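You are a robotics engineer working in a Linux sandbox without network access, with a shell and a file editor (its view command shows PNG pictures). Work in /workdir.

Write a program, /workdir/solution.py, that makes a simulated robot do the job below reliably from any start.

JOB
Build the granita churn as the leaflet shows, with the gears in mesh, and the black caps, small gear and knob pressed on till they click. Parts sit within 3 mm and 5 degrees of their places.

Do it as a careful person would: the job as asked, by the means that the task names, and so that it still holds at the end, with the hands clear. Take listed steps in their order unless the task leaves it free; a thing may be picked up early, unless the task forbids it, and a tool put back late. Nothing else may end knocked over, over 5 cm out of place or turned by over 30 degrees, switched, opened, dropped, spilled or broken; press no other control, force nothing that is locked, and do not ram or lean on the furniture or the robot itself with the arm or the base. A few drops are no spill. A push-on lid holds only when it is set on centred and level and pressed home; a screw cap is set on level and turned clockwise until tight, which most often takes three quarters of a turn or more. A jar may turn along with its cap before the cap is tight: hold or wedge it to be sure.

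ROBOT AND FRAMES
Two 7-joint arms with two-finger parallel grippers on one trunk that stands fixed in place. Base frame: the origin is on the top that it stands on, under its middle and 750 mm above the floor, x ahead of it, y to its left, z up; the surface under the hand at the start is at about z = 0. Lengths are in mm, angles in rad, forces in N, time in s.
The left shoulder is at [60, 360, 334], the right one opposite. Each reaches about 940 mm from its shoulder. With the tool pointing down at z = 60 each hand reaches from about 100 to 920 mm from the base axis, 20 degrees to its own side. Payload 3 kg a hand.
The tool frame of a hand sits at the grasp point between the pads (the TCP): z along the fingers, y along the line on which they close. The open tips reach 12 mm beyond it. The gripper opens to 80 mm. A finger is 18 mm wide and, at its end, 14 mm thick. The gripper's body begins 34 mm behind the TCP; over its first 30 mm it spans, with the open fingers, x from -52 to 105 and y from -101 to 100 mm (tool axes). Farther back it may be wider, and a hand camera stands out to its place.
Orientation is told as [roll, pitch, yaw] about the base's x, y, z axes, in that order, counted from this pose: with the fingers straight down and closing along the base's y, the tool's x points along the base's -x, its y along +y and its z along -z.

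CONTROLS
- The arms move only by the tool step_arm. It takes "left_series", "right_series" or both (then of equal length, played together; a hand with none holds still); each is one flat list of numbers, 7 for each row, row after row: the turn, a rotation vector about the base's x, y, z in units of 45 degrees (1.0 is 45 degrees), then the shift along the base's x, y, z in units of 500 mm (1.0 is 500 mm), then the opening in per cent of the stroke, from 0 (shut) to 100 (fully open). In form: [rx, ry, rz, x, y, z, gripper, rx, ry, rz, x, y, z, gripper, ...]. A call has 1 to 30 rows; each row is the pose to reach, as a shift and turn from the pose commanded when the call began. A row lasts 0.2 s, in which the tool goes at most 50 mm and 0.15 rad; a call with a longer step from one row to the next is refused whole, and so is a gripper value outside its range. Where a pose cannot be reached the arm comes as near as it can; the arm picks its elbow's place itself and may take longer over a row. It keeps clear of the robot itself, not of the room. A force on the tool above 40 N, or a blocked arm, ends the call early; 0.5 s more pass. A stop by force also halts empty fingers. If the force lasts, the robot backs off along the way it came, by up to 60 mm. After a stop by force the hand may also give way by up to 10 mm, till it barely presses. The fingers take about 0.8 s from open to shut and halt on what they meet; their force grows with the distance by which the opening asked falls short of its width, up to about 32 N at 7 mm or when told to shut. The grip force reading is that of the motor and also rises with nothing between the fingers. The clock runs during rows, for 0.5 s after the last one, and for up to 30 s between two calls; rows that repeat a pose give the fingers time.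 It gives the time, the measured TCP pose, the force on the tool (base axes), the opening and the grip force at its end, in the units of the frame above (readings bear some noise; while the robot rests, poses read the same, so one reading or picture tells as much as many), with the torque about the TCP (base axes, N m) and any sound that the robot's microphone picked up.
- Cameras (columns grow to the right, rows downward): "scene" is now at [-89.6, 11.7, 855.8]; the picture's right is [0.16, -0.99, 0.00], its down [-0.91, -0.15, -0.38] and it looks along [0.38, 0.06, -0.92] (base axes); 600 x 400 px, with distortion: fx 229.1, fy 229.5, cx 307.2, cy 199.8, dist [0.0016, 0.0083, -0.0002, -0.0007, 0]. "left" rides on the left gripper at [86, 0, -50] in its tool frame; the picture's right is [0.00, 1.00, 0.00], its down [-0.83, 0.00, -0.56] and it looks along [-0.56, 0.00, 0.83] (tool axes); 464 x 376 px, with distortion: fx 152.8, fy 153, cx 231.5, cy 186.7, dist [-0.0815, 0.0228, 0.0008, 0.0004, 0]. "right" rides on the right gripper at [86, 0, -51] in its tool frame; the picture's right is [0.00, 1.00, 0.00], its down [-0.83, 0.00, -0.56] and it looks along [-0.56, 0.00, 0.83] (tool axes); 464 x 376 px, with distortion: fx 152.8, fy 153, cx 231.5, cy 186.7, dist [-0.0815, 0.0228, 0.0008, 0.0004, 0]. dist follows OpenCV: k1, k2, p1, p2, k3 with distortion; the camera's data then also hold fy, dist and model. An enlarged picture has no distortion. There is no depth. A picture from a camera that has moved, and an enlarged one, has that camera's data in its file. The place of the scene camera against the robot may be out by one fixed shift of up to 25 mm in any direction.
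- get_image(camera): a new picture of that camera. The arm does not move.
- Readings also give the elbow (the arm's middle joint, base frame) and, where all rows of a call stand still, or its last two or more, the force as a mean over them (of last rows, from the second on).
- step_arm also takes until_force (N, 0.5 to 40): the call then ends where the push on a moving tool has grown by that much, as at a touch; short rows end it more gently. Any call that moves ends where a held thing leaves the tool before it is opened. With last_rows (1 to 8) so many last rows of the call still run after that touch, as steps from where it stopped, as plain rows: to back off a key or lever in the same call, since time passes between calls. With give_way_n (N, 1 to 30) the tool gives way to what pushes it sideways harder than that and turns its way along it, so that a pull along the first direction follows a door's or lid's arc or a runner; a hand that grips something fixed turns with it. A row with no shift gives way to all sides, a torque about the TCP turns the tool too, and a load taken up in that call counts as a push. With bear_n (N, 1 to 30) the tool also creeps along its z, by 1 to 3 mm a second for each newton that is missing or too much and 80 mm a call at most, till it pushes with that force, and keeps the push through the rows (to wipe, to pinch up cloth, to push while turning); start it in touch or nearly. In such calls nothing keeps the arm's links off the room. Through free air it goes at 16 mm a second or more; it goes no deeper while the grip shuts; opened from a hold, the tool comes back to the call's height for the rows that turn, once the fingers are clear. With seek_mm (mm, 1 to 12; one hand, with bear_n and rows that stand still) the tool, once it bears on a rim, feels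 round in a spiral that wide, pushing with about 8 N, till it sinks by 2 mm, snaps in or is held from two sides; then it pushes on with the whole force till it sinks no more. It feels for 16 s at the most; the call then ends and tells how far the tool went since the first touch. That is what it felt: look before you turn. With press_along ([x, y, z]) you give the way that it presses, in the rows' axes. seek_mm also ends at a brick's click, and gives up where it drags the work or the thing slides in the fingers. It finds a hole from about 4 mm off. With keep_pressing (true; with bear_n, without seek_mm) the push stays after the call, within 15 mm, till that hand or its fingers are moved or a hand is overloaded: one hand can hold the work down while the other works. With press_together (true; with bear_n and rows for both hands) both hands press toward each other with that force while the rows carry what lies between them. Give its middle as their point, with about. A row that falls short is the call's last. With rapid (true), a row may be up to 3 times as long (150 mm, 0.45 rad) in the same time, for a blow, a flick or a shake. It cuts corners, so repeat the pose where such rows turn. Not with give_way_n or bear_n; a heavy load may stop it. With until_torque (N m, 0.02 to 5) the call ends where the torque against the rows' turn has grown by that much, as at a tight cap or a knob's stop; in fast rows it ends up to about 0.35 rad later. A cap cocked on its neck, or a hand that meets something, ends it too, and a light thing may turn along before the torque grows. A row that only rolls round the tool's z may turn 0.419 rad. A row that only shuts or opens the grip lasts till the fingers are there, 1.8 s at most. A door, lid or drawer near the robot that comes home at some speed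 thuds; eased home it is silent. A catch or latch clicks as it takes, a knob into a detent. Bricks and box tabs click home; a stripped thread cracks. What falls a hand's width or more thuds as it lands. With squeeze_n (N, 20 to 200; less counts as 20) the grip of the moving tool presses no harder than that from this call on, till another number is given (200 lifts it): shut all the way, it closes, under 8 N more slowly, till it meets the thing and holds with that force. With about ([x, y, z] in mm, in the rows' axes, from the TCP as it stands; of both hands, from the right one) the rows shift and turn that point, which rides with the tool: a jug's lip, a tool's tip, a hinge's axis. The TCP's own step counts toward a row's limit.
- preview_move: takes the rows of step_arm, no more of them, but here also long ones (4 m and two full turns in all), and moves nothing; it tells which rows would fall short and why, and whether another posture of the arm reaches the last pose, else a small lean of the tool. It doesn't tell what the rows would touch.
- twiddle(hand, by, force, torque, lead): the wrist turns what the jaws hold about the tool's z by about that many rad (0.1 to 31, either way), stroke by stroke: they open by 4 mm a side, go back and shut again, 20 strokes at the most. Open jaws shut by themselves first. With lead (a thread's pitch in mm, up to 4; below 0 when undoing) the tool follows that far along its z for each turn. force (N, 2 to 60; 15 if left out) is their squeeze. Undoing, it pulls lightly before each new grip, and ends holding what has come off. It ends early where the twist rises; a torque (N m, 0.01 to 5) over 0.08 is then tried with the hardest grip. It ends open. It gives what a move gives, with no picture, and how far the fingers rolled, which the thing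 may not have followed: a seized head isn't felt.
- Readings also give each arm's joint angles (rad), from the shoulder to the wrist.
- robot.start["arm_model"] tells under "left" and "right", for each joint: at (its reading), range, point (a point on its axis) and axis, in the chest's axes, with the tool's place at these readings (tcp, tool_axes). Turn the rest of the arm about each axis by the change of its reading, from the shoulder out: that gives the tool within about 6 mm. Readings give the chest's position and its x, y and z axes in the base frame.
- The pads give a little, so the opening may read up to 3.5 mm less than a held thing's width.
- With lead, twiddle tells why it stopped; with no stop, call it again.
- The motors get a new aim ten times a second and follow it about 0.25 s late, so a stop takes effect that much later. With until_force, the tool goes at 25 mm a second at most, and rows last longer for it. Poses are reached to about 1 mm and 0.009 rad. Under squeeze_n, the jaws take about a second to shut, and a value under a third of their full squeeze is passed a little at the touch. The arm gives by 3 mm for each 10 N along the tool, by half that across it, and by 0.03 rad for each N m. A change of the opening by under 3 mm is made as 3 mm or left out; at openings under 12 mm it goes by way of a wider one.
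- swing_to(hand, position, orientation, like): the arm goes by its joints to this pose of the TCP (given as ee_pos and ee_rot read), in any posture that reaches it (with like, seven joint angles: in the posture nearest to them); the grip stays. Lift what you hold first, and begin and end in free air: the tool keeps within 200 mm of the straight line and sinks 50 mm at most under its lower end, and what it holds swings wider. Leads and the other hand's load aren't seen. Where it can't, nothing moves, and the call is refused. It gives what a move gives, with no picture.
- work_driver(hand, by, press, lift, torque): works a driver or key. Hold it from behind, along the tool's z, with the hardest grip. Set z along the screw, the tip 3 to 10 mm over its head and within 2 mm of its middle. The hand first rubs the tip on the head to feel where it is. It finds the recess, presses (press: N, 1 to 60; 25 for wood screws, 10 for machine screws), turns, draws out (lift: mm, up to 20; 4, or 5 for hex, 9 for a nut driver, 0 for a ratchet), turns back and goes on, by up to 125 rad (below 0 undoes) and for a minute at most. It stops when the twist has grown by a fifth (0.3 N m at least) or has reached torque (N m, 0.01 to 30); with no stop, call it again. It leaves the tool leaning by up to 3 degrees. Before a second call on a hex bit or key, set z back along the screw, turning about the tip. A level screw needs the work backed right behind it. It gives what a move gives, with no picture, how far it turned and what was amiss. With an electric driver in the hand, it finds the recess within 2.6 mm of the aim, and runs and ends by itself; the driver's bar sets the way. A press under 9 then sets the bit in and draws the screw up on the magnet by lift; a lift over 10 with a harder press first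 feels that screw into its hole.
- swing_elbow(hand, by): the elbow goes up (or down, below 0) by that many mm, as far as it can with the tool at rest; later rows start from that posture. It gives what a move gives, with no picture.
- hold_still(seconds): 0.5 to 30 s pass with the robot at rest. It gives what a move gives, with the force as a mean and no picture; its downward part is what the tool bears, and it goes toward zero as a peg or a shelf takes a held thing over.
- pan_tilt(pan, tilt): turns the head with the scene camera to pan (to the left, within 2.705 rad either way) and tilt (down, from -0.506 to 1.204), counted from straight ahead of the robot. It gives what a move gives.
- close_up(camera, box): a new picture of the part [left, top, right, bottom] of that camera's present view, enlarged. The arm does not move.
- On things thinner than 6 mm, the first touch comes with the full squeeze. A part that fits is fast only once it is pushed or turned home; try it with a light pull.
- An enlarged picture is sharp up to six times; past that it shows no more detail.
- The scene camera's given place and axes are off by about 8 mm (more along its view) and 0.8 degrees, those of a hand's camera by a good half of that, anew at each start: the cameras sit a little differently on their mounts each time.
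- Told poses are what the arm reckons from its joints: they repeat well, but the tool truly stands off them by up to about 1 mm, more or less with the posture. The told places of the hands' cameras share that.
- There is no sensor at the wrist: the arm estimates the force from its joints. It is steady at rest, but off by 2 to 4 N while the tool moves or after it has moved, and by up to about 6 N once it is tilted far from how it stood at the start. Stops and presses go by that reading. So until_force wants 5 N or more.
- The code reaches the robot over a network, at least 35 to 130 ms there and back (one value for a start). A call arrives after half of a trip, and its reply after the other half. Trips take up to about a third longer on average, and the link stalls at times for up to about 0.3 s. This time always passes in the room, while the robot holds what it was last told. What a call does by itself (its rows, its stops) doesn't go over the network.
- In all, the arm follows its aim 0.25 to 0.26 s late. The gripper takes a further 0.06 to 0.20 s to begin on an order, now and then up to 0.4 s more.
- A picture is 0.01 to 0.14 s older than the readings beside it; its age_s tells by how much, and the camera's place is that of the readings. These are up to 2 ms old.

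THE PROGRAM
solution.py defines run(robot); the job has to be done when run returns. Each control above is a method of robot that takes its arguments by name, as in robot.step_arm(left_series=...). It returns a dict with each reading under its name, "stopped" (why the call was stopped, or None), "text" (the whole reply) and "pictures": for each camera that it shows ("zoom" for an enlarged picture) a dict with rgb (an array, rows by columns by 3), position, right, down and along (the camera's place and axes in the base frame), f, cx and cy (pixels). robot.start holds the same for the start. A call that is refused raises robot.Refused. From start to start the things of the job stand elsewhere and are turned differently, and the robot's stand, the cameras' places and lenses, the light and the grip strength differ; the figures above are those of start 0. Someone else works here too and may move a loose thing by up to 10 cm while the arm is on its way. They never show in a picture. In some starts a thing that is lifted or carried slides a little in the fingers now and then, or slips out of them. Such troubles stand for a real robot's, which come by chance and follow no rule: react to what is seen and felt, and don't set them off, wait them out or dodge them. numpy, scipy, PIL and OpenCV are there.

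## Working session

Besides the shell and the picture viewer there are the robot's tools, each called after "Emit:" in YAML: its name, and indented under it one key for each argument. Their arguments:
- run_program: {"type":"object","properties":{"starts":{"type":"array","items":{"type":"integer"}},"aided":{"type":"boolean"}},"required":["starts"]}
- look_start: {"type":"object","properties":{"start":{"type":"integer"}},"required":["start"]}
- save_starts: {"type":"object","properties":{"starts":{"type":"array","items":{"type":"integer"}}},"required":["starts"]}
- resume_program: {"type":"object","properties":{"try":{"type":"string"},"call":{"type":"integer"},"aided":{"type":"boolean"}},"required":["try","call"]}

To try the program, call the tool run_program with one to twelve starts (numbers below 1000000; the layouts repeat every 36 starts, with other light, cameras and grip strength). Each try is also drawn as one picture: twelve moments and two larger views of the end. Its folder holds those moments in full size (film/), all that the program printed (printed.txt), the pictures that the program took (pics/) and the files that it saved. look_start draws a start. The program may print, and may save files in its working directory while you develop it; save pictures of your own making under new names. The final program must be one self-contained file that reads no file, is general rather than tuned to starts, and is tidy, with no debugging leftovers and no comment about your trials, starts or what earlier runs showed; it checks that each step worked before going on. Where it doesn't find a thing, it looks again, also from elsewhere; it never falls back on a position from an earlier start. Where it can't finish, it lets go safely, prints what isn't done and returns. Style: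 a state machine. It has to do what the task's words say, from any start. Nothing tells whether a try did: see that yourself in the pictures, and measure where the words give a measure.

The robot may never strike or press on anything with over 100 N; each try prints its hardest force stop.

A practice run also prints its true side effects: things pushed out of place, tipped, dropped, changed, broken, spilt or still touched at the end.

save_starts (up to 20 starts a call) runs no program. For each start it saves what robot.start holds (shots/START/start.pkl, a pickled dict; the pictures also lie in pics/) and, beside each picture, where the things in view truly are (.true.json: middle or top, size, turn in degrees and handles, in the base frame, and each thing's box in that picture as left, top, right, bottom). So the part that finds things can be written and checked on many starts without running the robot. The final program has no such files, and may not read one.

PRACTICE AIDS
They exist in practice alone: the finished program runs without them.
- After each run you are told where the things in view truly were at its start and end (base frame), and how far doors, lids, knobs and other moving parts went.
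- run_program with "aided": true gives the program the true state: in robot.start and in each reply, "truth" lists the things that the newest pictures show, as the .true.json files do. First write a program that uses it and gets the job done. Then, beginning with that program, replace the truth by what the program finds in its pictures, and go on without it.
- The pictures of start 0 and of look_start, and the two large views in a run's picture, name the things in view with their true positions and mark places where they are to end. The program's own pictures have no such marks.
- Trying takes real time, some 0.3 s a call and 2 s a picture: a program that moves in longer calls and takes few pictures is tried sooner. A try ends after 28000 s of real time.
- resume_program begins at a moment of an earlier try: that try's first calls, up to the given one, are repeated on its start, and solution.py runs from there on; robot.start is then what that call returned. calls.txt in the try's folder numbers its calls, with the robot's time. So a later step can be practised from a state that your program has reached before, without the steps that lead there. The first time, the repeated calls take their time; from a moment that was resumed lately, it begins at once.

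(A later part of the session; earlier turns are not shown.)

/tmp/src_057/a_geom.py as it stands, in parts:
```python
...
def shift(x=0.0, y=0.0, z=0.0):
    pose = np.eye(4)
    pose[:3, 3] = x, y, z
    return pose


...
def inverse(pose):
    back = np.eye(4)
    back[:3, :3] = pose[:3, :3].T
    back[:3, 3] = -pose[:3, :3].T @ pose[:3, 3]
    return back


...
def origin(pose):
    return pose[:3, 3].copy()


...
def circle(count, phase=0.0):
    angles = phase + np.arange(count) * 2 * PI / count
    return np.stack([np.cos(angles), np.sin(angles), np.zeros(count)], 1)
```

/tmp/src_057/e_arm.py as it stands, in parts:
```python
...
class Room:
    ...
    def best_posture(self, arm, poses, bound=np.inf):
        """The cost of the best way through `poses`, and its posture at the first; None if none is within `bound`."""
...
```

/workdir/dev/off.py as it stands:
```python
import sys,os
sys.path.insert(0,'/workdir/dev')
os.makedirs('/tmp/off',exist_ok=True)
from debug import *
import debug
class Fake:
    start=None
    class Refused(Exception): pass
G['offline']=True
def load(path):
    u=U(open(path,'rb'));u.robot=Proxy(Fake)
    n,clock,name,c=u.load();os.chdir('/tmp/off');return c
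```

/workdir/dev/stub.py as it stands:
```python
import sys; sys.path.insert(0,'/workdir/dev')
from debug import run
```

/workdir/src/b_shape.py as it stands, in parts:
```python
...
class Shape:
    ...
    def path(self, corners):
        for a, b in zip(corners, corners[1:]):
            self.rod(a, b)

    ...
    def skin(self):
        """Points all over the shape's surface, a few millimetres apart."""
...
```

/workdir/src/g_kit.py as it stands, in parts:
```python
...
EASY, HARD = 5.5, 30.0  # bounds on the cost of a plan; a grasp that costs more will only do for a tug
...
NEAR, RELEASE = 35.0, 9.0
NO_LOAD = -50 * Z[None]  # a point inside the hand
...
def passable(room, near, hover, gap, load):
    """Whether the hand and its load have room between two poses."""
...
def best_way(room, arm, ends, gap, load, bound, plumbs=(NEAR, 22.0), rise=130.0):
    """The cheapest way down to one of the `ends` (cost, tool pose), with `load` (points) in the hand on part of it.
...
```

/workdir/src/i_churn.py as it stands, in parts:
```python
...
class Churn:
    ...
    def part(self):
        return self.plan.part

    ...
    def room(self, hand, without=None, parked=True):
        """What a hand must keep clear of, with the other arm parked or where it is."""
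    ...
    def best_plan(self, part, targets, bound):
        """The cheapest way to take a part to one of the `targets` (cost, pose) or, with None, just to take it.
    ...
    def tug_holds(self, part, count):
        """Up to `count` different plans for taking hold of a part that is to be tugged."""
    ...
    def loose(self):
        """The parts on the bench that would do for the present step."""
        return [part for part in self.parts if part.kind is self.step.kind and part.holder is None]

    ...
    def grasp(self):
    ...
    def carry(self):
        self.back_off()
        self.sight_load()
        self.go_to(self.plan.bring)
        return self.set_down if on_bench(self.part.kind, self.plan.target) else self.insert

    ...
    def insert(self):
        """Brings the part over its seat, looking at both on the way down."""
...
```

Emit:
run_program:
  starts: [325,326,327,328,329,330,331]

```text
start 325: the program ran to its end; ended at 874 s after 655 calls; force stops 0; side effects: none; picture: runs/062_start325/film.png
truly, at the start (base frame, mm): churn stand middle [362.0, 7.0, 82.0], turned -83.0 degrees; chiller pack middle [112.0, 184.0, 47.0], turned 65.0 degrees; chiller pack middle [309.0, 307.0, 47.0], turned 12.0 degrees; chiller pack middle [488.0, 148.0, 47.0], turned 101.0 degrees; chiller pack middle [394.0, 274.0, 47.0], turned 175.0 degrees; freezing can middle [394.0, 181.0, 53.0], turned -104.0 degrees; churn paddle middle [451.0, -220.0, 75.0], turned 167.0 degrees; can lid middle [256.0, 219.0, 14.0], turned -84.0 degrees; gear bridge middle [241.0, 11.0, 13.0], turned -88.0 degrees; large gear middle [450.0, -318.0, 13.0], turned -133.0 degrees; locking cap middle [259.0, -204.0, 9.0], turned 44.0 degrees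; locking cap middle [296.0, -363.0, 9.0], turned 70.0 degrees; small gear middle [187.0, -151.0, 11.0], turned -44.0 degrees; crank knob middle [187.0, -58.0, 9.0], turned 124.0 degrees; leaflet middle [632.0, 20.0, 133.0], turned -90.0 degrees; granita pot middle [280.0, -565.0, 28.0], turned -90.0 degrees
truly, at the end (base frame, mm): churn stand middle [423.0, -62.0, 82.0], turned -84.0 degrees; chiller pack middle [418.0, -6.0, 59.0], turned 6.0 degrees; chiller pack middle [480.0, -55.0, 59.0], turned -84.0 degrees; chiller pack middle [369.0, -67.0, 59.0], turned -83.0 degrees; chiller pack middle [430.0, -116.0, 59.0], turned -174.0 degrees; freezing can middle [424.0, -62.0, 65.0], turned 97.0 degrees; churn paddle middle [425.0, -62.0, 91.0], turned 96.0 degrees; can lid middle [425.0, -62.0, 124.0], turned -123.0 degrees; gear bridge middle [424.0, -62.0, 153.0], turned -84.0 degrees; large gear middle [428.0, -99.0, 164.0], turned -84.0 degrees; locking cap middle [433.0, -146.0, 159.0], turned -177.0 degrees; locking cap middle [414.0, 23.0, 159.0], turned -105.0 degrees; small gear middle [425.0, -62.0, 162.0], turned -82.0 degrees; crank knob middle [413.0, -100.0, 180.0], turned -56.0 degrees
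insert: the stand is not where it was
carry: the right hand has lost its load
carry: the right hand has lost its load
The churn is built.

start 326: the program ran to its end; ended at 870 s after 682 calls; force stops 0; side effects: none; picture: runs/062_start326/film.png
truly, at the start (base frame, mm): churn stand middle [355.0, -149.0, 82.0], turned -89.0 degrees; chiller pack middle [583.0, 131.0, 47.0], turned -162.0 degrees; chiller pack middle [252.0, 112.0, 47.0], turned -174.0 degrees; chiller pack middle [503.0, -194.0, 47.0], turned -83.0 degrees; chiller pack middle [491.0, -90.0, 47.0], turned -114.0 degrees; freezing can middle [366.0, 80.0, 53.0], turned 109.0 degrees; churn paddle middle [362.0, -325.0, 75.0], turned -174.0 degrees; can lid middle [151.0, 10.0, 14.0], turned 65.0 degrees; gear bridge middle [140.0, -188.0, 13.0], turned -116.0 degrees; large gear middle [380.0, -441.0, 13.0], turned -98.0 degrees; locking cap middle [244.0, -215.0, 9.0], turned 105.0 degrees; locking cap middle [288.0, -333.0, 9.0], turned -85.0 degrees; small gear middle [260.0, -534.0, 11.0], turned -143.0 degrees; crank knob middle [271.0, -458.0, 9.0], turned -35.0 degrees; leaflet middle [632.0, -129.0, 133.0], turned -90.0 degrees; granita pot middle [280.0, -715.0, 28.0], turned -90.0 degrees
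truly, at the end (base frame, mm): churn stand middle [355.0, -149.0, 82.0], turned -88.0 degrees; chiller pack middle [354.0, -93.0, 59.0], turned 2.0 degrees; chiller pack middle [357.0, -206.0, 59.0], turned -178.0 degrees; chiller pack middle [300.0, -151.0, 59.0], turned -88.0 degrees; chiller pack middle [411.0, -148.0, 59.0], turned -88.0 degrees; freezing can middle [356.0, -150.0, 65.0], turned -85.0 degrees; churn paddle middle [355.0, -150.0, 91.0], turned -97.0 degrees; can lid middle [355.0, -150.0, 124.0], turned 112.0 degrees; gear bridge middle [356.0, -149.0, 153.0], turned -88.0 degrees; large gear middle [357.0, -185.0, 164.0], turned -97.0 degrees; locking cap middle [352.0, -64.0, 159.0], turned -179.0 degrees; locking cap middle [358.0, -234.0, 159.0], turned -143.0 degrees; small gear middle [355.0, -150.0, 162.0], turned -155.0 degrees; crank knob middle [342.0, -183.0, 180.0], turned 41.0 degrees
The churn is built.

start 327: the program ran to its end; ended at 762 s after 615 calls; force stops 0; side effects: none; picture: runs/062_start327/film.png
truly, at the start (base frame, mm): churn stand middle [436.0, -65.0, 82.0], turned 92.0 degrees; chiller pack middle [195.0, -202.0, 47.0], turned -117.0 degrees; chiller pack middle [441.0, 244.0, 47.0], turned 119.0 degrees; chiller pack middle [482.0, 113.0, 47.0], turned -91.0 degrees; chiller pack middle [162.0, 228.0, 47.0], turned 171.0 degrees; freezing can middle [405.0, 110.0, 53.0], turned -87.0 degrees; churn paddle middle [450.0, -308.0, 75.0], turned -38.0 degrees; can lid middle [179.0, 139.0, 14.0], turned 80.0 degrees; gear bridge middle [234.0, 9.0, 13.0], turned 21.0 degrees; large gear middle [332.0, -331.0, 13.0], turned 40.0 degrees; locking cap middle [235.0, -271.0,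 9.0], turned -131.0 degrees; locking cap middle [81.0, -233.0, 9.0], turned -87.0 degrees; small gear middle [250.0, -213.0, 11.0], turned -88.0 degrees; crank knob middle [214.0, -126.0, 9.0], turned 100.0 degrees; leaflet middle [632.0, -80.0, 133.0], turned -90.0 degrees
truly, at the end (base frame, mm): churn stand middle [436.0, -65.0, 82.0], turned 92.0 degrees; chiller pack middle [379.0, -66.0, 59.0], turned -88.0 degrees; chiller pack middle [433.0, -8.0, 59.0], turned 2.0 degrees; chiller pack middle [492.0, -63.0, 59.0], turned -88.0 degrees; chiller pack middle [436.0, -122.0, 59.0], turned 2.0 degrees; freezing can middle [436.0, -65.0, 65.0], turned -161.0 degrees; churn paddle middle [435.0, -65.0, 91.0], turned 92.0 degrees; can lid middle [435.0, -65.0, 124.0], turned 112.0 degrees; gear bridge middle [435.0, -64.0, 153.0], turned 92.0 degrees; large gear middle [434.0, -27.0, 164.0], turned 89.0 degrees; locking cap middle [432.0, 20.0, 159.0], turned -84.0 degrees; locking cap middle [438.0, -150.0, 159.0], turned -130.0 degrees; small gear middle [435.0, -65.0, 162.0], turned 64.0 degrees; crank knob middle [449.0, -27.0, 180.0], turned -56.0 degrees
The churn is built.

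start 328: the program ran to its end; ended at 947 s after 697 calls; force stops 0; side effects: none; picture: runs/062_start328/film.png
truly, at the start (base frame, mm): churn stand middle [305.0, -58.0, 82.0], turned -91.0 degrees; chiller pack middle [49.0, 161.0, 47.0], turned -62.0 degrees; chiller pack middle [310.0, 252.0, 47.0], turned 159.0 degrees; chiller pack middle [538.0, 258.0, 47.0], turned 154.0 degrees; chiller pack middle [430.0, 167.0, 47.0], turned 103.0 degrees; freezing can middle [316.0, 152.0, 53.0], turned -162.0 degrees; churn paddle middle [417.0, -343.0, 75.0], turned -179.0 degrees; can lid middle [156.0, 198.0, 14.0], turned -66.0 degrees; gear bridge middle [176.0, -67.0, 13.0], turned -87.0 degrees; large gear middle [430.0, -176.0, 13.0], turned 172.0 degrees; locking cap middle [250.0, -246.0, 9.0], turned -64.0 degrees; locking cap middle [236.0, -306.0, 9.0], turned 8.0 degrees; small gear middle [111.0, 100.0, 11.0], turned -159.0 degrees; crank knob middle [159.0, -213.0, 9.0], turned 173.0 degrees; leaflet middle [582.0, -80.0, 133.0], turned -90.0 degrees; handwheel middle [465.0, 360.0, 9.0], turned -90.0 degrees
truly, at the end (base frame, mm): churn stand middle [305.0, -58.0, 82.0], turned -91.0 degrees; chiller pack middle [308.0, -2.0, 59.0], turned 178.0 degrees; chiller pack middle [362.0, -60.0, 59.0], turned 88.0 degrees; chiller pack middle [250.0, -56.0, 59.0], turned 89.0 degrees; chiller pack middle [305.0, -113.0, 59.0], turned 179.0 degrees; freezing can middle [306.0, -58.0, 65.0], turned 17.0 degrees; churn paddle middle [305.0, -59.0, 91.0], turned -91.0 degrees; can lid middle [305.0, -58.0, 124.0], turned 23.0 degrees; gear bridge middle [306.0, -58.0, 153.0], turned -91.0 degrees; large gear middle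 [305.0, -94.0, 164.0], turned -88.0 degrees; locking cap middle [304.0, -143.0, 159.0], turned -80.0 degrees; locking cap middle [308.0, 27.0, 159.0], turned -53.0 degrees; small gear middle [305.0, -59.0, 162.0], turned -93.0 degrees; crank knob middle [289.0, -95.0, 180.0], turned -52.0 degrees
approach: the right arm found no clear way
carry: the left arm found no clear way
carry: the left arm found no clear way
The churn is built.

start 329: the program ran to its end; ended at 891 s after 657 calls; force stops 0; side effects: none; picture: runs/062_start329/film.png
truly, at the start (base frame, mm): churn stand middle [411.0, 3.0, 82.0], turned -110.0 degrees; chiller pack middle [412.0, 161.0, 47.0], turned -164.0 degrees; chiller pack middle [267.0, 331.0, 47.0], turned -34.0 degrees; chiller pack middle [184.0, 250.0, 47.0], turned -100.0 degrees; chiller pack middle [403.0, 371.0, 47.0], turned 153.0 degrees; freezing can middle [452.0, 258.0, 53.0], turned -128.0 degrees; churn paddle middle [365.0, -291.0, 75.0], turned 28.0 degrees; can lid middle [304.0, 217.0, 14.0], turned -3.0 degrees; gear bridge middle [265.0, 18.0, 13.0], turned -90.0 degrees; large gear middle [168.0, 82.0, 13.0], turned 47.0 degrees; locking cap middle [262.0, -314.0, 9.0], turned -159.0 degrees; locking cap middle [137.0, -276.0, 9.0], turned -134.0 degrees; small gear middle [81.0, -97.0, 11.0], turned 135.0 degrees; crank knob middle [256.0, -215.0, 9.0], turned -159.0 degrees; leaflet middle [632.0, 20.0, 133.0], turned -90.0 degrees; press spindle middle [425.0, 435.0, 31.0], turned -90.0 degrees
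truly, at the end (base frame, mm): churn stand middle [411.0, 3.0, 82.0], turned -109.0 degrees; chiller pack middle [359.0, 22.0, 59.0], turned 70.0 degrees; chiller pack middle [464.0, -16.0, 59.0], turned -111.0 degrees; chiller pack middle [430.0, 57.0, 59.0], turned -19.0 degrees; chiller pack middle [393.0, -50.0, 59.0], turned 161.0 degrees; freezing can middle [412.0, 3.0, 65.0], turned 151.0 degrees; churn paddle middle [411.0, 3.0, 91.0], turned -111.0 degrees; can lid middle [411.0, 4.0, 124.0], turned 98.0 degrees; gear bridge middle [412.0, 2.0, 153.0], turned -109.0 degrees; large gear middle [400.0, -33.0, 164.0], turned -110.0 degrees; locking cap middle [383.0, -77.0, 159.0], turned -13.0 degrees; locking cap middle [440.0, 83.0, 159.0], turned -168.0 degrees; small gear middle [411.0, 3.0, 162.0], turned -168.0 degrees; crank knob middle [385.0, -28.0, 180.0], turned 18.0 degrees
The churn is built.

start 330: the program ran to its end; ended at 949 s after 659 calls; force stops 0; side effects: none; picture: runs/062_start330/film.png
truly, at the start (base frame, mm): churn stand middle [369.0, -380.0, 82.0], turned -90.0 degrees; chiller pack middle [106.0, -135.0, 47.0], turned 127.0 degrees; chiller pack middle [455.0, -60.0, 47.0], turned 160.0 degrees; chiller pack middle [350.0, -25.0, 47.0], turned -11.0 degrees; chiller pack middle [147.0, -223.0, 47.0], turned 119.0 degrees; freezing can middle [433.0, -175.0, 53.0], turned -66.0 degrees; can lid middle [253.0, -181.0, 14.0], turned 106.0 degrees; gear bridge middle [245.0, -380.0, 13.0], turned -90.0 degrees; large gear middle [487.0, -384.0, 13.0], turned -100.0 degrees; locking cap middle [331.0, -568.0, 9.0], turned -99.0 degrees; small gear middle [459.0, -568.0, 11.0], turned 6.0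 degrees; crank knob middle [158.0, -298.0, 9.0], turned -62.0 degrees; press spindle middle [425.0, 35.0, 31.0], turned -90.0 degrees; spindle holder middle [425.0, 35.0, 15.0], turned -90.0 degrees; oak stave middle [340.0, 64.0, 47.0], turned -90.0 degrees; handwheel middle [515.0, 60.0, 9.0], turned -90.0 degrees
truly, at the end (base frame, mm): churn stand middle [302.0, -380.0, 82.0], turned -91.0 degrees; chiller pack middle [359.0, -381.0, 59.0], turned 90.0 degrees; chiller pack middle [303.0, -437.0, 59.0], turned 179.0 degrees; chiller pack middle [247.0, -380.0, 59.0], turned 89.0 degrees; chiller pack middle [304.0, -323.0, 59.0], turned -1.0 degrees; freezing can middle [304.0, -381.0, 65.0], turned 35.0 degrees; can lid middle [304.0, -380.0, 124.0], turned 45.0 degrees; gear bridge middle [302.0, -381.0, 153.0], turned -91.0 degrees; large gear middle [301.0, -418.0, 164.0], turned -92.0 degrees; locking cap middle [304.0, -295.0, 159.0], turned 23.0 degrees; locking cap middle [302.0, -465.0, 159.0], turned -40.0 degrees; small gear middle [303.0, -380.0, 162.0], turned 92.0 degrees; crank knob middle [158.0, -298.0, 9.0], turned -62.0 degrees
trim_margins: there is no clear way to take the knob
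trim_margins: there is no clear way to take the knob
trim_margins: there is no clear way to take the knob
trim_margins: there is no clear way to take the knob
trim_margins: there is no clear way to take the knob
trim_margins: there is no clear way to take the knob
Not done: knob

start 331: the program ran to its end; ended at 952 s after 724 calls; force stops 0; side effects: none; picture: runs/062_start331/film.png
truly, at the start (base frame, mm): churn stand middle [354.0, -223.0, 82.0], turned -92.0 degrees; chiller pack middle [305.0, -30.0, 47.0], turned 54.0 degrees; chiller pack middle [234.0, 105.0, 47.0], turned -120.0 degrees; chiller pack middle [311.0, 176.0, 47.0], turned -5.0 degrees; chiller pack middle [512.0, 113.0, 47.0], turned -171.0 degrees; freezing can middle [408.0, 24.0, 53.0], turned -80.0 degrees; churn paddle middle [371.0, -536.0, 75.0], turned -179.0 degrees; can lid middle [103.0, -92.0, 14.0], turned -12.0 degrees; gear bridge middle [236.0, -213.0, 13.0], turned -90.0 degrees; large gear middle [128.0, -220.0, 13.0], turned 25.0 degrees; locking cap middle [347.0, -466.0, 9.0], turned -25.0 degrees; small gear middle [356.0, -356.0, 11.0], turned 61.0 degrees; crank knob middle [275.0, -412.0, 9.0], turned -9.0 degrees; leaflet middle [574.0, -187.0, 133.0], turned -90.0 degrees; press spindle middle [425.0, 235.0, 31.0], turned -90.0 degrees
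truly, at the end (base frame, mm): churn stand middle [354.0, -223.0, 82.0], turned -92.0 degrees; chiller pack middle [298.0, -220.0, 59.0], turned 88.0 degrees; chiller pack middle [356.0, -166.0, 59.0], turned 178.0 degrees; chiller pack middle [411.0, -225.0, 59.0], turned 88.0 degrees; chiller pack middle [353.0, -280.0, 59.0], turned -2.0 degrees; freezing can middle [354.0, -223.0, 65.0], turned 74.0 degrees; can lid middle [354.0, -223.0, 124.0], turned -74.0 degrees; gear bridge middle [354.0, -223.0, 153.0], turned -91.0 degrees; large gear middle [353.0, -259.0, 164.0], turned -88.0 degrees; locking cap middle [352.0, -308.0, 159.0], turned 34.0 degrees; locking cap middle [357.0, -138.0, 159.0], turned 34.0 degrees; small gear middle [353.0, -224.0, 162.0], turned 178.0 degrees; crank knob middle [338.0, -260.0, 180.0], turned -41.0 degrees
grasp: the can is not where it was
grasp: the bridge is not where it was
The churn is built.
```

View /workdir/runs/062_start330/film.png

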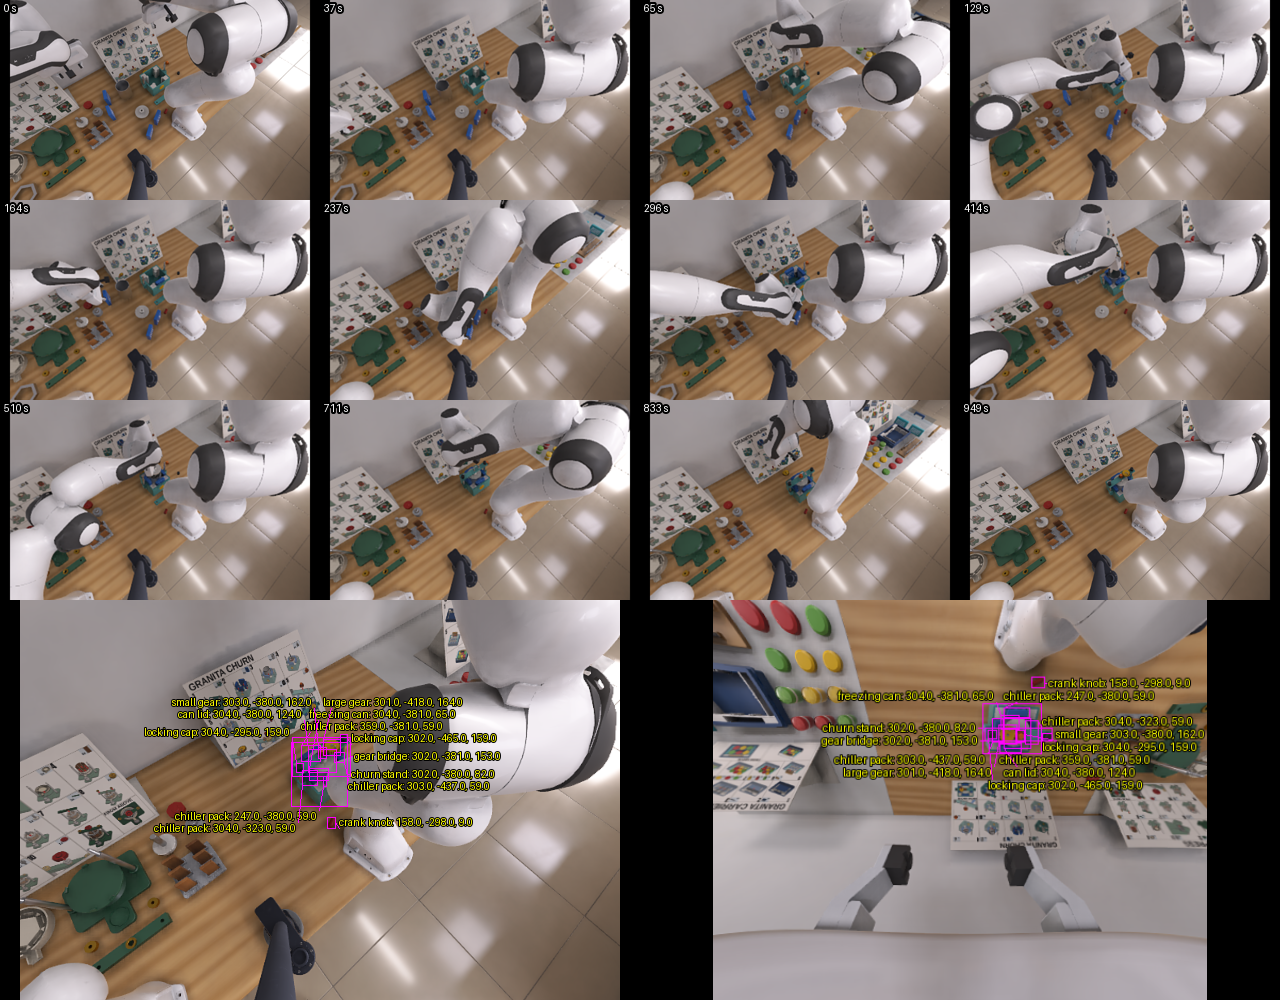

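```bash
cd /workdir; cat dev/plan.py; ls -d runs/*_start{6,42,78,114,150,186,222,258,294} 2>/dev/null; for r in $(ls -d runs/*_start{6,42,78,114,150,186,222,258,294} 2>/dev/null); do echo $r; grep -h "plan knob\|STATE tug" $r/log.txt 2>/dev/null | cut -c1-220 | head -5; done; head -3 runs/062_start330/calls.txt | cut -c1-200
```

```text
"""Offline: plan the whole job from a survey checkpoint."""
from off import *
def whole(path,verbose=False,fell=None):
    c=load(path);c.setbacks=0;c.leads,c.decoys,c.traces=[],[],collections.defaultdict(list);c.close_views=[];c.trunk=TRUNK;out=[];t0=time.process_time();q={h.name:c.parks[h.name] for h in c.hands};n=0
    while len(c.built)<13 and n<24+20*bool(fell):
        n+=1;t=time.process_time()
        if fell: fell(c,out)
        try: r=c.choose()
        except Trouble as e: out.append(f'FAIL {e}');break
        if r==c.make_room:
            try:
                if c.make_room()==c.trim_margins: c.trim_margins()
            except Trouble as e:
                out.append(f'TRIM {c.step.kind.name} {time.process_time()-t:.0f}s')
                if c.setbacks>=12: break
                continue
            pl=c.plan;way=origin(pl.bring.poses[2])-origin(pl.fetch.poses[2]);th=c.part.holder or c.part;th.local=shift(*way)@th.spot@(pl.grasp.swing if th is c.part else np.eye(4))@th.rest.pose
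            out.append(f'TUG {th.kind.name} {way.round()[:2]} by {c.part.kind.name} {c.hand.name[0]} g{pl.grasp.cost:.1f} c{pl.cost:.1f} {time.process_time()-t:.0f}s');continue
        if r!=c.approach: out.append('MISSING '+c.step.kind.name);break
        pl=c.plan;h=pl.hand;part=pl.part;room=c.room(h);flag=''
        if not next(room.routes(h.arm,q[h.name],pl.fetch.posture,np.zeros((0,4))),None): flag+=' NOROUTE1'
        hold=inverse(pl.bring.poses[2])@pl.target;load_=as_balls(thinned(carry(hold,part.shape.skin),20),12.)
        if not next(c.room(h,without=part).routes(h.arm,pl.fetch.posture,pl.bring.posture,load_),None): flag+=' NOROUTE2'
        if flag: c.barred.append((h.name,(pl.fetch if '1' in flag else pl.bring).poses[-1]))
        else:
            q={k:c.parks[k] for k in q};q[h.name]=pl.bring.posture
            if on_bench(part.kind,pl.target): rest=min(part.kind.rests,key=lambda e:norm(e.pose[2,:3]-pl.target[2,:3]));part.lay(rest,pl.target@inverse(rest.pose))
            else: part.attach(c.stand,pl.target);c.built.append(part);c.barred=[]
        t=time.process_time()-t;lean=np.degrees(np.arccos(-pl.fetch.poses[2][2,2].clip(-1,1)));lean2=np.degrees(np.arccos(-pl.bring.poses[2][2,2].clip(-1,1)))
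        if verbose or flag or part.rest is not part.kind.rests[0] or on_bench(part.kind,pl.target) or pl.cost>4 or part.kind is KNOB or t>10:
            out.append(f"{part.kind.name[:9]}{'>b'+str(part.kind.rests.index(part.rest)) if on_bench(part.kind,pl.target) else ''} {h.name[0]} c{pl.cost:.1f} g{pl.grasp.cost:.1f} w{pl.grasp.width:.0f}{f' skew{skew_of(pl.grasp):.2f}' if skew_of(pl.grasp)>.01 else ''} l{lean:.0f}/{lean2:.0f} {t:.0f}s{flag}")
    return c,out,time.process_time()-t0
if __name__=='__main__':
    for d in sys.argv[1:]:
        f=glob.glob(f'/workdir/dev/lay/{d}.pkl') or sorted(glob.glob(f'/workdir/runs/{d}/ck/*choose*')) or glob.glob(f'/workdir/dev/hard/{d[1:]}.pkl');d=d.lstrip('@')
        if not f: print(d,'no checkpoint');continue
        c,out,t=whole(f[0])
        if len(c.built)<13:
            c.failed=None
            with open(f'/workdir/dev/hard/{d}.pkl','wb') as o: P(o).dump((0,0,'choose',c))
        print(d,f'{t:.0f}s',' | '.join(out),flush=True)
runs/007_start6
runs/021_start6
runs/034_start42
runs/035_start42
runs/037_start78
runs/040_start78
runs/047_start186
runs/048_start186
runs/049_start186
runs/050_start222
runs/057_start258
runs/007_start6
runs/021_start6
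runs/034_start42
runs/035_start42
runs/037_start78
 775.9 STATE tug 11 small gear calls 585
 829.0 STATE tug 11 small gear calls 602
 882.9 STATE tug 11 small gear calls 619
 937.0 STATE tug 11 small gear calls 636
 991.2 STATE tug 11 small gear calls 653
runs/040_start78
 739.0 STATE tug 11 chiller pack calls 577
 972.6 STATE tug 12 chiller pack calls 670
1020.0 STATE tug 12 chiller pack calls 689
1067.4      plan knob left cost 18.57 grasp 33 11.8 fetch 14.67 [ 162. -295.   19.   -0.   54.   31.] bring 3.6 [ 363. -255.   19.   -0.   54.   60.] cpu 1.7
1103.0      plan knob left cost 2.76 grasp 18 0.4 fetch 1.05 [ 356. -258.   16.    0.   37.  150.] bring 1.71 [ 313. -467.  184.    0.  -51. -127.] cpu 0.3
runs/047_start186
runs/048_start186
runs/049_start186
1508.7 STATE tug 10 chiller pack calls 983
1700.6 STATE tug 11 chiller pack calls 1092
1793.1 STATE tug 11 chiller pack calls 1139
1842.2 STATE tug 11 chiller pack calls 1155
1892.5 STATE tug 11 chiller pack calls 1173
runs/050_start222
 765.0 STATE tug 11 chiller pack calls 579
 922.7 STATE tug 12 chiller pack calls 667
 971.3 STATE tug 12 chiller pack calls 685
1009.8 STATE tug 12 knob calls 703
1046.2 STATE tug 12 knob calls 722
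runs/057_start258
 708.7 STATE tug 11 chiller pack calls 547
 919.6 STATE tug 12 chiller pack calls 665
 967.5 STATE tug 12 chiller pack calls 684
1004.8 STATE tug 12 knob calls 702
1036.2      plan knob left cost 11.82 grasp 33 9.7 fetch 10.87 [ 195. -277.   16.    0.  -23. -151.] bring 0.95 [ 299. -259.   16.    0.  -23.  -60.] cpu 2.1
1 0.9 s step_arm
2 2.1 s step_arm
3 4.4 s swing_to
```

```bash
cd /workdir; cp dev/stub.py solution.py; grep -h -A22 "STATE tug" runs/057_start258/log.txt | grep "STATE\|NEW\|step_.*until_force': 34\|plan" | cut -c1-200 | head -50; ls dev/hard dev/lay
```

```text
 708.7 STATE tug 11 chiller pack calls 547
 742.6    step_ r (26, [-75.0, 0.0, 1.0], 0) {'until_force': 34} -> [357.2, -380.9, 103.0] F [11.9, -0.6, -3.6] gap 65.6  
 746.5 STATE seek_stand 11 chiller pack calls 558
 749.3      NEW churn stand [302.0, -380.0, 82.0] -90.0 0 was [[369, -380, 82]]
 749.3      NEW chiller pack [360.0, -381.0, 59.0] 90.0 0 was 
 749.3      NEW chiller pack [248.0, -380.0, 59.0] 90.0 0 was 
 749.3      NEW chiller pack [303.0, -436.0, 59.0] 180.0 0 was 
 749.3      NEW chiller pack [304.0, -323.0, 59.0] 0.0 0 was 
 749.3      NEW freezing can [304.0, -380.0, 65.0] -159.0 0 was [[433, -175, 53], [371, -379, 65]]
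 749.3      NEW churn paddle [304.0, -379.0, 91.0] 0.0 0 was [[96, -610, 75], [370, -381, 91]]
 749.3      NEW can lid [305.0, -380.0, 124.0] 135.0 0 was [[253, -181, 14], [370, -380, 124]]
 749.3      NEW gear bridge [304.0, -380.0, 153.0] -90.0 0 was [[245, -380, 13], [242, -159, 13], [370, -380, 153]]
 919.6 STATE tug 12 chiller pack calls 665
 954.2    step_ r (26, [0.0, -75.0, 1.0], 0) {'until_force': 34} -> [360.9, -451.3, 102.4] F [-0.4, 13.9, -0.8] gap 65.6  
 958.2 STATE seek_stand 12 chiller pack calls 677
 961.0      NEW churn stand [303.0, -445.0, 82.0] -95.0 0 was [[369, -380, 82], [302, -380, 82]]
 961.0      NEW chiller pack [359.0, -450.0, 59.0] 87.0 0 was 
 961.0      NEW chiller pack [249.0, -439.0, 59.0] 85.0 0 was 
 961.0      NEW chiller pack [299.0, -500.0, 59.0] 175.0 0 was 
 961.0      NEW chiller pack [309.0, -388.0, 59.0] -5.0 0 was 
 961.0      NEW freezing can [304.0, -444.0, 65.0] -165.0 0 was [[433, -175, 53], [371, -379, 65], [304, -380, 65]]
 961.0      NEW churn paddle [304.0, -443.0, 91.0] -7.0 0 was [[96, -610, 75], [370, -381, 91], [304, -379, 91]]
 961.0      NEW can lid [305.0, -443.0, 124.0] 128.0 0 was [[253, -181, 14], [370, -380, 124], [305, -380, 124]]
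 967.5 STATE tug 12 chiller pack calls 684
 991.3    step_ r (15, [42.0, 0.0, 1.0], 0) {'until_force': 34} -> [395.5, -450.6, 102.0] F [-21.6, 0.3, 4.6] gap 65.6  
 995.5 STATE seek_stand 12 chiller pack calls 695
 998.3      NEW churn stand [334.0, -446.0, 82.0] -95.0 0 was [[369, -380, 82], [302, -380, 82], [303, -445, 82]]
 998.3      NEW chiller pack [390.0, -450.0, 59.0] 85.0 0 was 
 998.3      NEW chiller pack [279.0, -441.0, 59.0] 85.0 0 was 
 998.3      NEW chiller pack [330.0, -501.0, 59.0] 175.0 0 was 
 998.3      NEW chiller pack [340.0, -390.0, 59.0] -5.0 0 was 
 998.3      NEW freezing can [335.0, -445.0, 65.0] -165.0 0 was [[433, -175, 53], [371, -379, 65], [304, -380, 65], [304, -444, 65]]
 998.3      NEW churn paddle [335.0, -445.0, 91.0] -7.0 0 was [[96, -610, 75], [370, -381, 91], [304, -379, 91], [304, -443, 91]]
 998.3      NEW can lid [335.0, -444.0, 124.0] 128.0 0 was [[253, -181, 14], [370, -380, 124], [305, -380, 124], [305, -443, 124]]
 998.3      NEW gear bridge [335.0, -445.0, 153.0] -95.0 0 was [[242, -159, 13], [370, -380, 153], [304, -380, 153], [304, -444, 153]]
1004.8 STATE tug 12 knob calls 702
1032.8    step_ l (15, [36.4, 21.0, 1.0], 0) {'until_force': 34} -> [198.6, -275.1, 20.4] F [2.2, -0.8, 4.0] gap 32.3  
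1036.2 STATE resume 12 knob calls 716
1036.2 STATE choose 12 knob calls 716
1036.2      plan knob left cost 11.82 grasp 33 9.7 fetch 10.87 [ 195. -277.   16.    0.  -23. -151.] bring 0.95 [ 299. -259.   16.    0.  -23.  -60.] cpu 2.1
1036.2 STATE approach 12 knob calls 716
1045.5      NEW crank knob [196.0, -278.0, 9.0] -62.0 87 was [[158, -298, 9]]
dev/hard:
034_start45.pkl
034_start46.pkl
035_start42.pkl
035_start67.pkl
035_start69.pkl
035_start70.pkl
f0_0.pkl
f0_1.pkl
f0_2.pkl
f0_3.pkl
f0_4.pkl
f0_5.pkl
f0_7.pkl
f0_8.pkl
f0_9.pkl
f1_10.pkl
f1_11.pkl
f1_12.pkl
f1_15.pkl
f1_17.pkl
f1_19.pkl
f1_20.pkl
f1_21.pkl
f2_0.pkl
f2_16.pkl

dev/lay:
0.pkl
034_start56.npy
034_start58.npy
035_start51.npy
036_start40.npy
036_start43.npy
036_start48.npy
036_start49.npy
036_start50.npy
036_start52.npy
037_start75.npy
037_start77.npy
037_start80.npy
037_start81.npy
037_start83.npy
039_start72.npy
039_start73.npy
039_start74.npy
039_start89.npy
039_start90.npy
040_start105.npy
040_start106.npy
040_start78.npy
040_start82.npy
040_start91.npy
040_start93.npy
043_start101.npy
043_start139.npy
043_start63.npy
043_start64.npy
043_start66.npy
043_start68.npy
043_start71.npy
1.pkl
10.pkl
11.pkl
12.pkl
13.pkl
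14.pkl
15.pkl
16.pkl
17.pkl
18.pkl
19.pkl
2.pkl
20.pkl
21.pkl
22.pkl
27.pkl
28.pkl
29.pkl
3.pkl
30.pkl
31.pkl
32.pkl
33.pkl
34.pkl
35.pkl
4.pkl
5.pkl
6.pkl
7.pkl
8.pkl
9.pkl
```

Emit:
run_program:
  starts: [330,366]
  aided: true

```text
start 330: the program ran to its end; ended at 1168 s after 803 calls; force stops 0; side effects: none; picture: runs/063_start330/film.png
truly, at the start (base frame, mm): churn stand middle [369.0, -380.0, 82.0], turned -90.0 degrees; chiller pack middle [106.0, -135.0, 47.0], turned 127.0 degrees; chiller pack middle [455.0, -60.0, 47.0], turned 160.0 degrees; chiller pack middle [350.0, -25.0, 47.0], turned -11.0 degrees; chiller pack middle [147.0, -223.0, 47.0], turned 119.0 degrees; freezing can middle [433.0, -175.0, 53.0], turned -66.0 degrees; can lid middle [253.0, -181.0, 14.0], turned 106.0 degrees; gear bridge middle [245.0, -380.0, 13.0], turned -90.0 degrees; large gear middle [487.0, -384.0, 13.0], turned -100.0 degrees; locking cap middle [331.0, -568.0, 9.0], turned -99.0 degrees; small gear middle [459.0, -568.0, 11.0], turned 6.0 degrees; crank knob middle [158.0, -298.0, 9.0], turned -62.0 degrees; press spindle middle [425.0, 35.0, 31.0], turned -90.0 degrees; spindle holder middle [425.0, 35.0, 15.0], turned -90.0 degrees; oak stave middle [340.0, 64.0, 47.0], turned -90.0 degrees; handwheel middle [515.0, 60.0, 9.0], turned -90.0 degrees
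truly, at the end (base frame, mm): churn stand middle [274.0, -459.0, 82.0], turned -99.0 degrees; chiller pack middle [330.0, -468.0, 59.0], turned 81.0 degrees; chiller pack middle [267.0, -513.0, 59.0], turned 171.0 degrees; chiller pack middle [219.0, -449.0, 59.0], turned 81.0 degrees; chiller pack middle [284.0, -402.0, 59.0], turned -8.0 degrees; freezing can middle [275.0, -457.0, 65.0], turned 27.0 degrees; can lid middle [276.0, -456.0, 124.0], turned 34.0 degrees; gear bridge middle [275.0, -458.0, 153.0], turned -99.0 degrees; large gear middle [270.0, -494.0, 164.0], turned -104.0 degrees; locking cap middle [287.0, -375.0, 159.0], turned 15.0 degrees; locking cap middle [262.0, -543.0, 159.0], turned -78.0 degrees; small gear middle [276.0, -457.0, 162.0], turned 81.0 degrees; crank knob middle [254.0, -490.0, 180.0], turned -43.0 degrees
grasp: the bridge is not where it was
The churn is built.
real 736 cpu 184 MB 873

start 366: the program ran to its end; ended at 1149 s after 796 calls; force stops 0; side effects: none; picture: runs/063_start366/film.png
truly, at the start (base frame, mm): churn stand middle [369.0, -380.0, 82.0], turned -90.0 degrees; chiller pack middle [106.0, -135.0, 47.0], turned 127.0 degrees; chiller pack middle [455.0, -60.0, 47.0], turned 160.0 degrees; chiller pack middle [350.0, -25.0, 47.0], turned -11.0 degrees; chiller pack middle [147.0, -223.0, 47.0], turned 119.0 degrees; freezing can middle [433.0, -175.0, 53.0], turned -66.0 degrees; can lid middle [253.0, -181.0, 14.0], turned 106.0 degrees; gear bridge middle [245.0, -380.0, 13.0], turned -90.0 degrees; large gear middle [487.0, -384.0, 13.0], turned -100.0 degrees; locking cap middle [331.0, -568.0, 9.0], turned -99.0 degrees; small gear middle [459.0, -568.0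, 11.0], turned 6.0 degrees; crank knob middle [158.0, -298.0, 9.0], turned -62.0 degrees; press spindle middle [425.0, 35.0, 31.0], turned -90.0 degrees; handwheel middle [515.0, 60.0, 9.0], turned -90.0 degrees; spindle holder middle [425.0, 35.0, 15.0], turned -90.0 degrees; oak stave middle [340.0, 64.0, 47.0], turned -90.0 degrees
truly, at the end (base frame, mm): churn stand middle [332.0, -450.0, 82.0], turned -93.0 degrees; chiller pack middle [388.0, -454.0, 59.0], turned 87.0 degrees; chiller pack middle [330.0, -505.0, 59.0], turned 177.0 degrees; chiller pack middle [277.0, -446.0, 59.0], turned 87.0 degrees; chiller pack middle [337.0, -393.0, 59.0], turned -3.0 degrees; freezing can middle [333.0, -448.0, 65.0], turned 2.0 degrees; can lid middle [334.0, -448.0, 124.0], turned 129.0 degrees; gear bridge middle [333.0, -450.0, 153.0], turned -94.0 degrees; large gear middle [331.0, -487.0, 164.0], turned -94.0 degrees; locking cap middle [338.0, -365.0, 159.0], turned 5.0 degrees; locking cap middle [328.0, -535.0, 159.0], turned -63.0 degrees; small gear middle [334.0, -449.0, 162.0], turned 86.0 degrees; crank knob middle [316.0, -486.0, 180.0], turned -110.0 degrees
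grasp: the cap is not where it was
The churn is built.
real 730 cpu 188 MB 781
```

```bash
cd /workdir; for r in 063_start330 063_start366; do grep "STATE tug\|NEW churn stand\|NEW crank\|step_.*until_force': 34\|plan knob\|plan large\|STATE choose 1[12]\|TROUBLE" runs/$r/log.txt | cut -c1-190; echo; done; ls runs/063_start330/ck | tail -22 | tr '\n' ' '
```

```text
 614.6 TROUBLE the bridge is not where it was
 814.1 STATE choose 11 small gear calls 607
 814.1 STATE tug 11 chiller pack calls 607
 845.7    step_ r (26, [-75.0, 0.0, 1.0], 0) {'until_force': 34} -> [355.5, -378.2, 102.6] F [9.9, -2.3, -1.5] gap 65.9  
 853.3      NEW churn stand [300.0, -380.0, 82.0] -90.0 0 was [[369, -380, 82]]
 859.8 STATE choose 11 chiller pack calls 625
 859.8      plan large gear right cost 3.67 grasp 50 0.0 fetch 2.47 [ 489. -385.   13.    0.    0.   -0.] bring 1.19 [ 400. -180.   13.    0.    0.  135.] cpu 8.9
 873.5 STATE choose 11 large gear calls 629
 873.5      plan large gear right cost 3.78 grasp 50 0.0 fetch 2.59 [ 487. -383.   13.    0.    0.    5.] bring 1.19 [ 400. -180.   13.    0.    0.  135.] cpu 9.9
 911.0 STATE choose 11 large gear calls 651
 911.0      plan large gear right cost 3.07 grasp 50 1.0 fetch 1.1 [ 401. -179.   16.    0.   23.   45.] bring 1.97 [ 301. -418.  167.    0.   23.  -76.] cpu 4.2
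 958.8 STATE choose 12 large gear calls 688
 958.8 STATE tug 12 chiller pack calls 688
 992.7    step_ r (26, [0.0, -75.0, 1.0], 0) {'until_force': 34} -> [358.0, -450.4, 103.4] F [5.1, 16.7, -0.6] gap 66.8  
 999.8      NEW churn stand [301.0, -442.0, 82.0] -98.0 0 was [[369, -380, 82], [300, -380, 82]]
1006.2 STATE choose 12 chiller pack calls 706
1006.2 STATE tug 12 chiller pack calls 706
1036.6    step_ r (15, [-36.4, -21.0, 1.0], 0) {'until_force': 34} -> [327.9, -467.5, 105.3] F [16.1, 5.1, -1.1] gap 65.9  
1044.2      NEW churn stand [274.0, -459.0, 82.0] -99.0 0 was [[369, -380, 82], [300, -380, 82], [301, -442, 82]]
1057.8 STATE choose 12 chiller pack calls 724
1057.8 STATE tug 12 knob calls 724
1082.8    step_ l (15, [21.0, 36.4, 1.0], 0) {'until_force': 34} -> [183.1, -258.1, 20.6] F [-0.3, -0.1, 1.5] gap 32.6  
1086.3 STATE choose 12 knob calls 738
1086.3      plan knob left cost 11.86 grasp 33 9.7 fetch 10.88 [ 180. -260.   16.    0.  -23. -151.] bring 0.97 [ 321. -260.   16.    0.  -23.  180.] cpu 3.0
1095.1      NEW crank knob [178.0, -261.0, 9.0] -62.0 87 was [[158, -298, 9]]
1119.9 STATE choose 12 knob calls 762
1119.9      plan knob right cost 2.44 grasp 18 0.0 fetch 0.69 [ 320. -256.   16.    0.   45.   90.] bring 1.45 [ 259. -498.  184.    0.  -43.  127.] cpu 0.2
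1127.8      NEW crank knob [323.0, -260.0, 9.0] -90.0 87 was [[158, -298, 9], [178, -261, 9]]
1161.0      NEW crank knob [254.0, -490.0, 180.0] -43.0 0 was [[158, -298, 9], [178, -261, 9], [323, -260, 9]]

 623.7 TROUBLE the cap is not where it was
 784.9 STATE choose 11 small gear calls 589
 784.9 STATE tug 11 chiller pack calls 589
 818.7    step_ r (26, [-75.0, 0.0, 1.0], 0) {'until_force': 34} -> [357.7, -381.4, 104.2] F [12.3, 0.6, -4.3] gap 65.7  
 825.8      NEW churn stand [302.0, -381.0, 82.0] -90.0 0 was [[369, -380, 82]]
 832.3 STATE choose 11 chiller pack calls 607
 832.3      plan large gear right cost 4.06 grasp 50 0.0 fetch 2.65 [ 489. -385.   13.    0.    0.   -0.] bring 1.41 [ 400. -200.   13.    0.    0.  -75.] cpu 8.3
 844.9 STATE choose 11 large gear calls 611
 844.9      plan large gear right cost 4.11 grasp 50 0.0 fetch 2.7 [ 488. -384.   13.    0.    0.   19.] bring 1.41 [ 400. -200.   13.    0.    0.  -75.] cpu 8.2
 855.0 STATE choose 11 large gear calls 614
 855.0      plan large gear right cost 5.52 grasp 50 1.0 fetch 4.42 [ 487. -385.   16.    0.   23. -174.] bring 1.1 [ 401. -199.   16.    0.   23.   45.] cpu 8.7
 895.0 STATE choose 11 large gear calls 638
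 895.0      plan large gear right cost 3.88 grasp 50 1.0 fetch 1.82 [ 399. -199.   16.    0.   23.  120.] bring 2.06 [ 304. -420.  167.   -0.   23.  -88.] cpu 4.8
 945.0 STATE choose 12 large gear calls 676
 945.0 STATE tug 12 chiller pack calls 676
 979.3    step_ r (26, [0.0, -75.0, 1.0], 0) {'until_force': 34} -> [361.4, -453.2, 102.6] F [-1.2, 13.6, 0.1] gap 65.7  
 985.9      NEW churn stand [303.0, -448.0, 82.0] -94.0 0 was [[369, -380, 82], [302, -381, 82]]
 992.4 STATE choose 12 chiller pack calls 694
 992.4 STATE tug 12 chiller pack calls 694
1018.7    step_ r (15, [42.0, 0.0, 1.0], 0) {'until_force': 34} -> [395.5, -453.7, 102.1] F [-23.6, -2.0, 5.8] gap 65.7  
1025.5      NEW churn stand [332.0, -450.0, 82.0] -93.0 0 was [[369, -380, 82], [302, -381, 82], [303, -448, 82]]
1032.0 STATE choose 12 chiller pack calls 712
1032.0 STATE tug 12 knob calls 712
1059.1    step_ l (15, [36.4, 21.0, 1.0], 0) {'until_force': 34} -> [198.4, -274.3, 19.4] F [-0.6, -0.9, 0.9] gap 32.7  
1062.5 STATE choose 12 knob calls 726
1062.5      plan knob left cost 11.94 grasp 33 9.7 fetch 10.64 [ 195. -276.   16.    0.  -23. -151.] bring 1.29 [ 381. -260.   16.    0.  -23.  180.] cpu 3.2
1071.9      NEW crank knob [194.0, -277.0, 9.0] -62.0 87 was [[158, -298, 9]]
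1097.7 STATE choose 12 knob calls 751
1097.7      plan knob right cost 2.45 grasp 18 0.4 fetch 0.68 [ 380. -256.   16.   -0.   37.   90.] bring 1.47 [ 316. -494.  184.   -0.  -51.   72.] cpu 0.3
1105.7      NEW crank knob [380.0, -261.0, 9.0] -90.0 87 was [[158, -298, 9], [194, -277, 9]]
1141.8      NEW crank knob [316.0, -486.0, 180.0] -110.0 0 was [[158, -298, 9], [194, -277, 9], [380, -261, 9]]

0594_lower.pkl 0600_check.pkl 0607_choose.pkl 0625_choose.pkl 0629_choose.pkl 0639_carry.pkl 0651_choose.pkl 0662_carry.pkl 0668_insert.pkl 0674_lower.pkl 0680_check.pkl 0688_choose.pkl 0706_choose.pkl 0724_choose.pkl 0738_choose.pkl 0750_carry.pkl 0762_choose.pkl 0775_carry.pkl 0781_insert.pkl 0789_lower.pkl 0794_check.pkl 0801_choose.pkl 
```

```bash
cd /workdir; cat > /tmp/t2.py <<'E'
import sys,time; sys.path.insert(0,'/workdir/dev')
from off import *
c=load('/workdir/runs/063_start330/ck/0688_choose.pkl')
c.barred=[]
k=c.loose()[0]; kept=c.stand.local
print(origin(kept), origin(k.pose))
for dy in (40,0,-40,-75,-110,-150):
    row=[]
    for dx in (-40,0,40,70,110):
        c.stand.local=shift(dx,dy)@kept
        t=time.time()
        a=c.best_plan(k,None,HARD); b=c.best_plan(k,None,3*HARD)
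        row.append(f"{a.cost if a else -1:5.1f}/{b.cost if b else -1:5.1f} {time.time()-t:3.0f}s")
    print(dy,' | '.join(row),flush=True)
c.stand.local=kept
plans=[p for part in c.built[:4] for p in c.tug_holds(part,1)]
print([(p.cost,p.hand.name,origin(p.fetch.poses[2]).round()) for p in plans])
body = np.vstack([part.skin[::4] for part in c.parts if c.stand in (part, part.holder)])
rooms={hand: c.room(hand, without=c.stand) for hand in c.hands}
for length in (42,75,110,150):
    row=[]
    for way in length*circle(12):
        ok=''
        for plan in plans:
            start, end, hand = plan.fetch.poses[2], shift(*way) @ plan.fetch.poses[2], plan.hand
            if passable(rooms[hand], start, end, plan.grasp.width, carry(inverse(start), body)) and rooms[hand].best_posture(hand.arm, [start, end]):
                c.stand.local=shift(*way)@kept
                away = best_way(c.room(hand, without=plan.part), hand.arm, [(0.0, end)], plan.grasp.width + RELEASE, NO_LOAD, HARD)
                c.stand.local=kept
                ok+='Y' if away else 'a'
            else: ok+='-'
        row.append(f"{way[:2].round().astype(int).tolist()}{ok}")
    print(length,' '.join(row))
E
python3 /tmp/t2.py
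```

```text
[ 300.05 -379.68   -0.13] [ 165.31 -313.25    8.5 ]
40  -1.0/ -1.0   1s |  -1.0/ -1.0   1s |  -1.0/ -1.0   1s |  -1.0/ 50.4   0s |  16.1/ 16.1   0s
0  -1.0/ -1.0   1s |  -1.0/ -1.0   1s |  -1.0/ -1.0   0s |  15.9/ 15.9   0s |  15.1/ 15.1   0s
-40  -1.0/ -1.0   1s |  -1.0/ -1.0   0s |  -1.0/ -1.0   0s |  15.1/ 15.1   0s |  15.1/ 15.1   0s
-75  -1.0/ -1.0   1s |  15.1/ 15.1   0s |  15.1/ 15.1   0s |  15.1/ 15.1   0s |  15.1/ 15.1   0s
-110  15.1/ 15.1   0s |  15.1/ 15.1   0s |  15.1/ 15.1   0s |  15.1/ 15.1   0s |  15.1/ 15.1   0s
-150  15.1/ 15.1   0s |  15.1/ 15.1   0s |  15.1/ 15.1   0s |  15.1/ 15.1   0s |  15.1/ 15.1   0s
[(np.float64(2.7353096212323265), 'right', array([ 357., -379.,  102.]))]
42 [42, 0]Y [36, 21]Y [21, 36]Y [0, 42]Y [-21, 36]Y [-36, 21]Y [-42, 0]Y [-36, -21]Y [-21, -36]Y [0, -42]Y [21, -36]Y [36, -21]Y
75 [75, 0]Y [65, 37]Y [38, 65]Y [0, 75]Y [-37, 65]Y [-65, 37]- [-75, 0]- [-65, -37]- [-38, -65]Y [0, -75]Y [38, -65]Y [65, -38]Y
110 [110, 0]Y [95, 55]Y [55, 95]Y [0, 110]Y [-55, 95]- [-95, 55]- [-110, 0]- [-95, -55]- [-55, -95]Y [0, -110]Y [55, -95]Y [95, -55]Y
150 [150, 0]- [130, 75]Y [75, 130]Y [0, 150]Y [-75, 130]- [-130, 75]- [-150, 0]- [-130, -75]- [-75, -130]Y [0, -150]Y [75, -130]Y [130, -75]Y
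```

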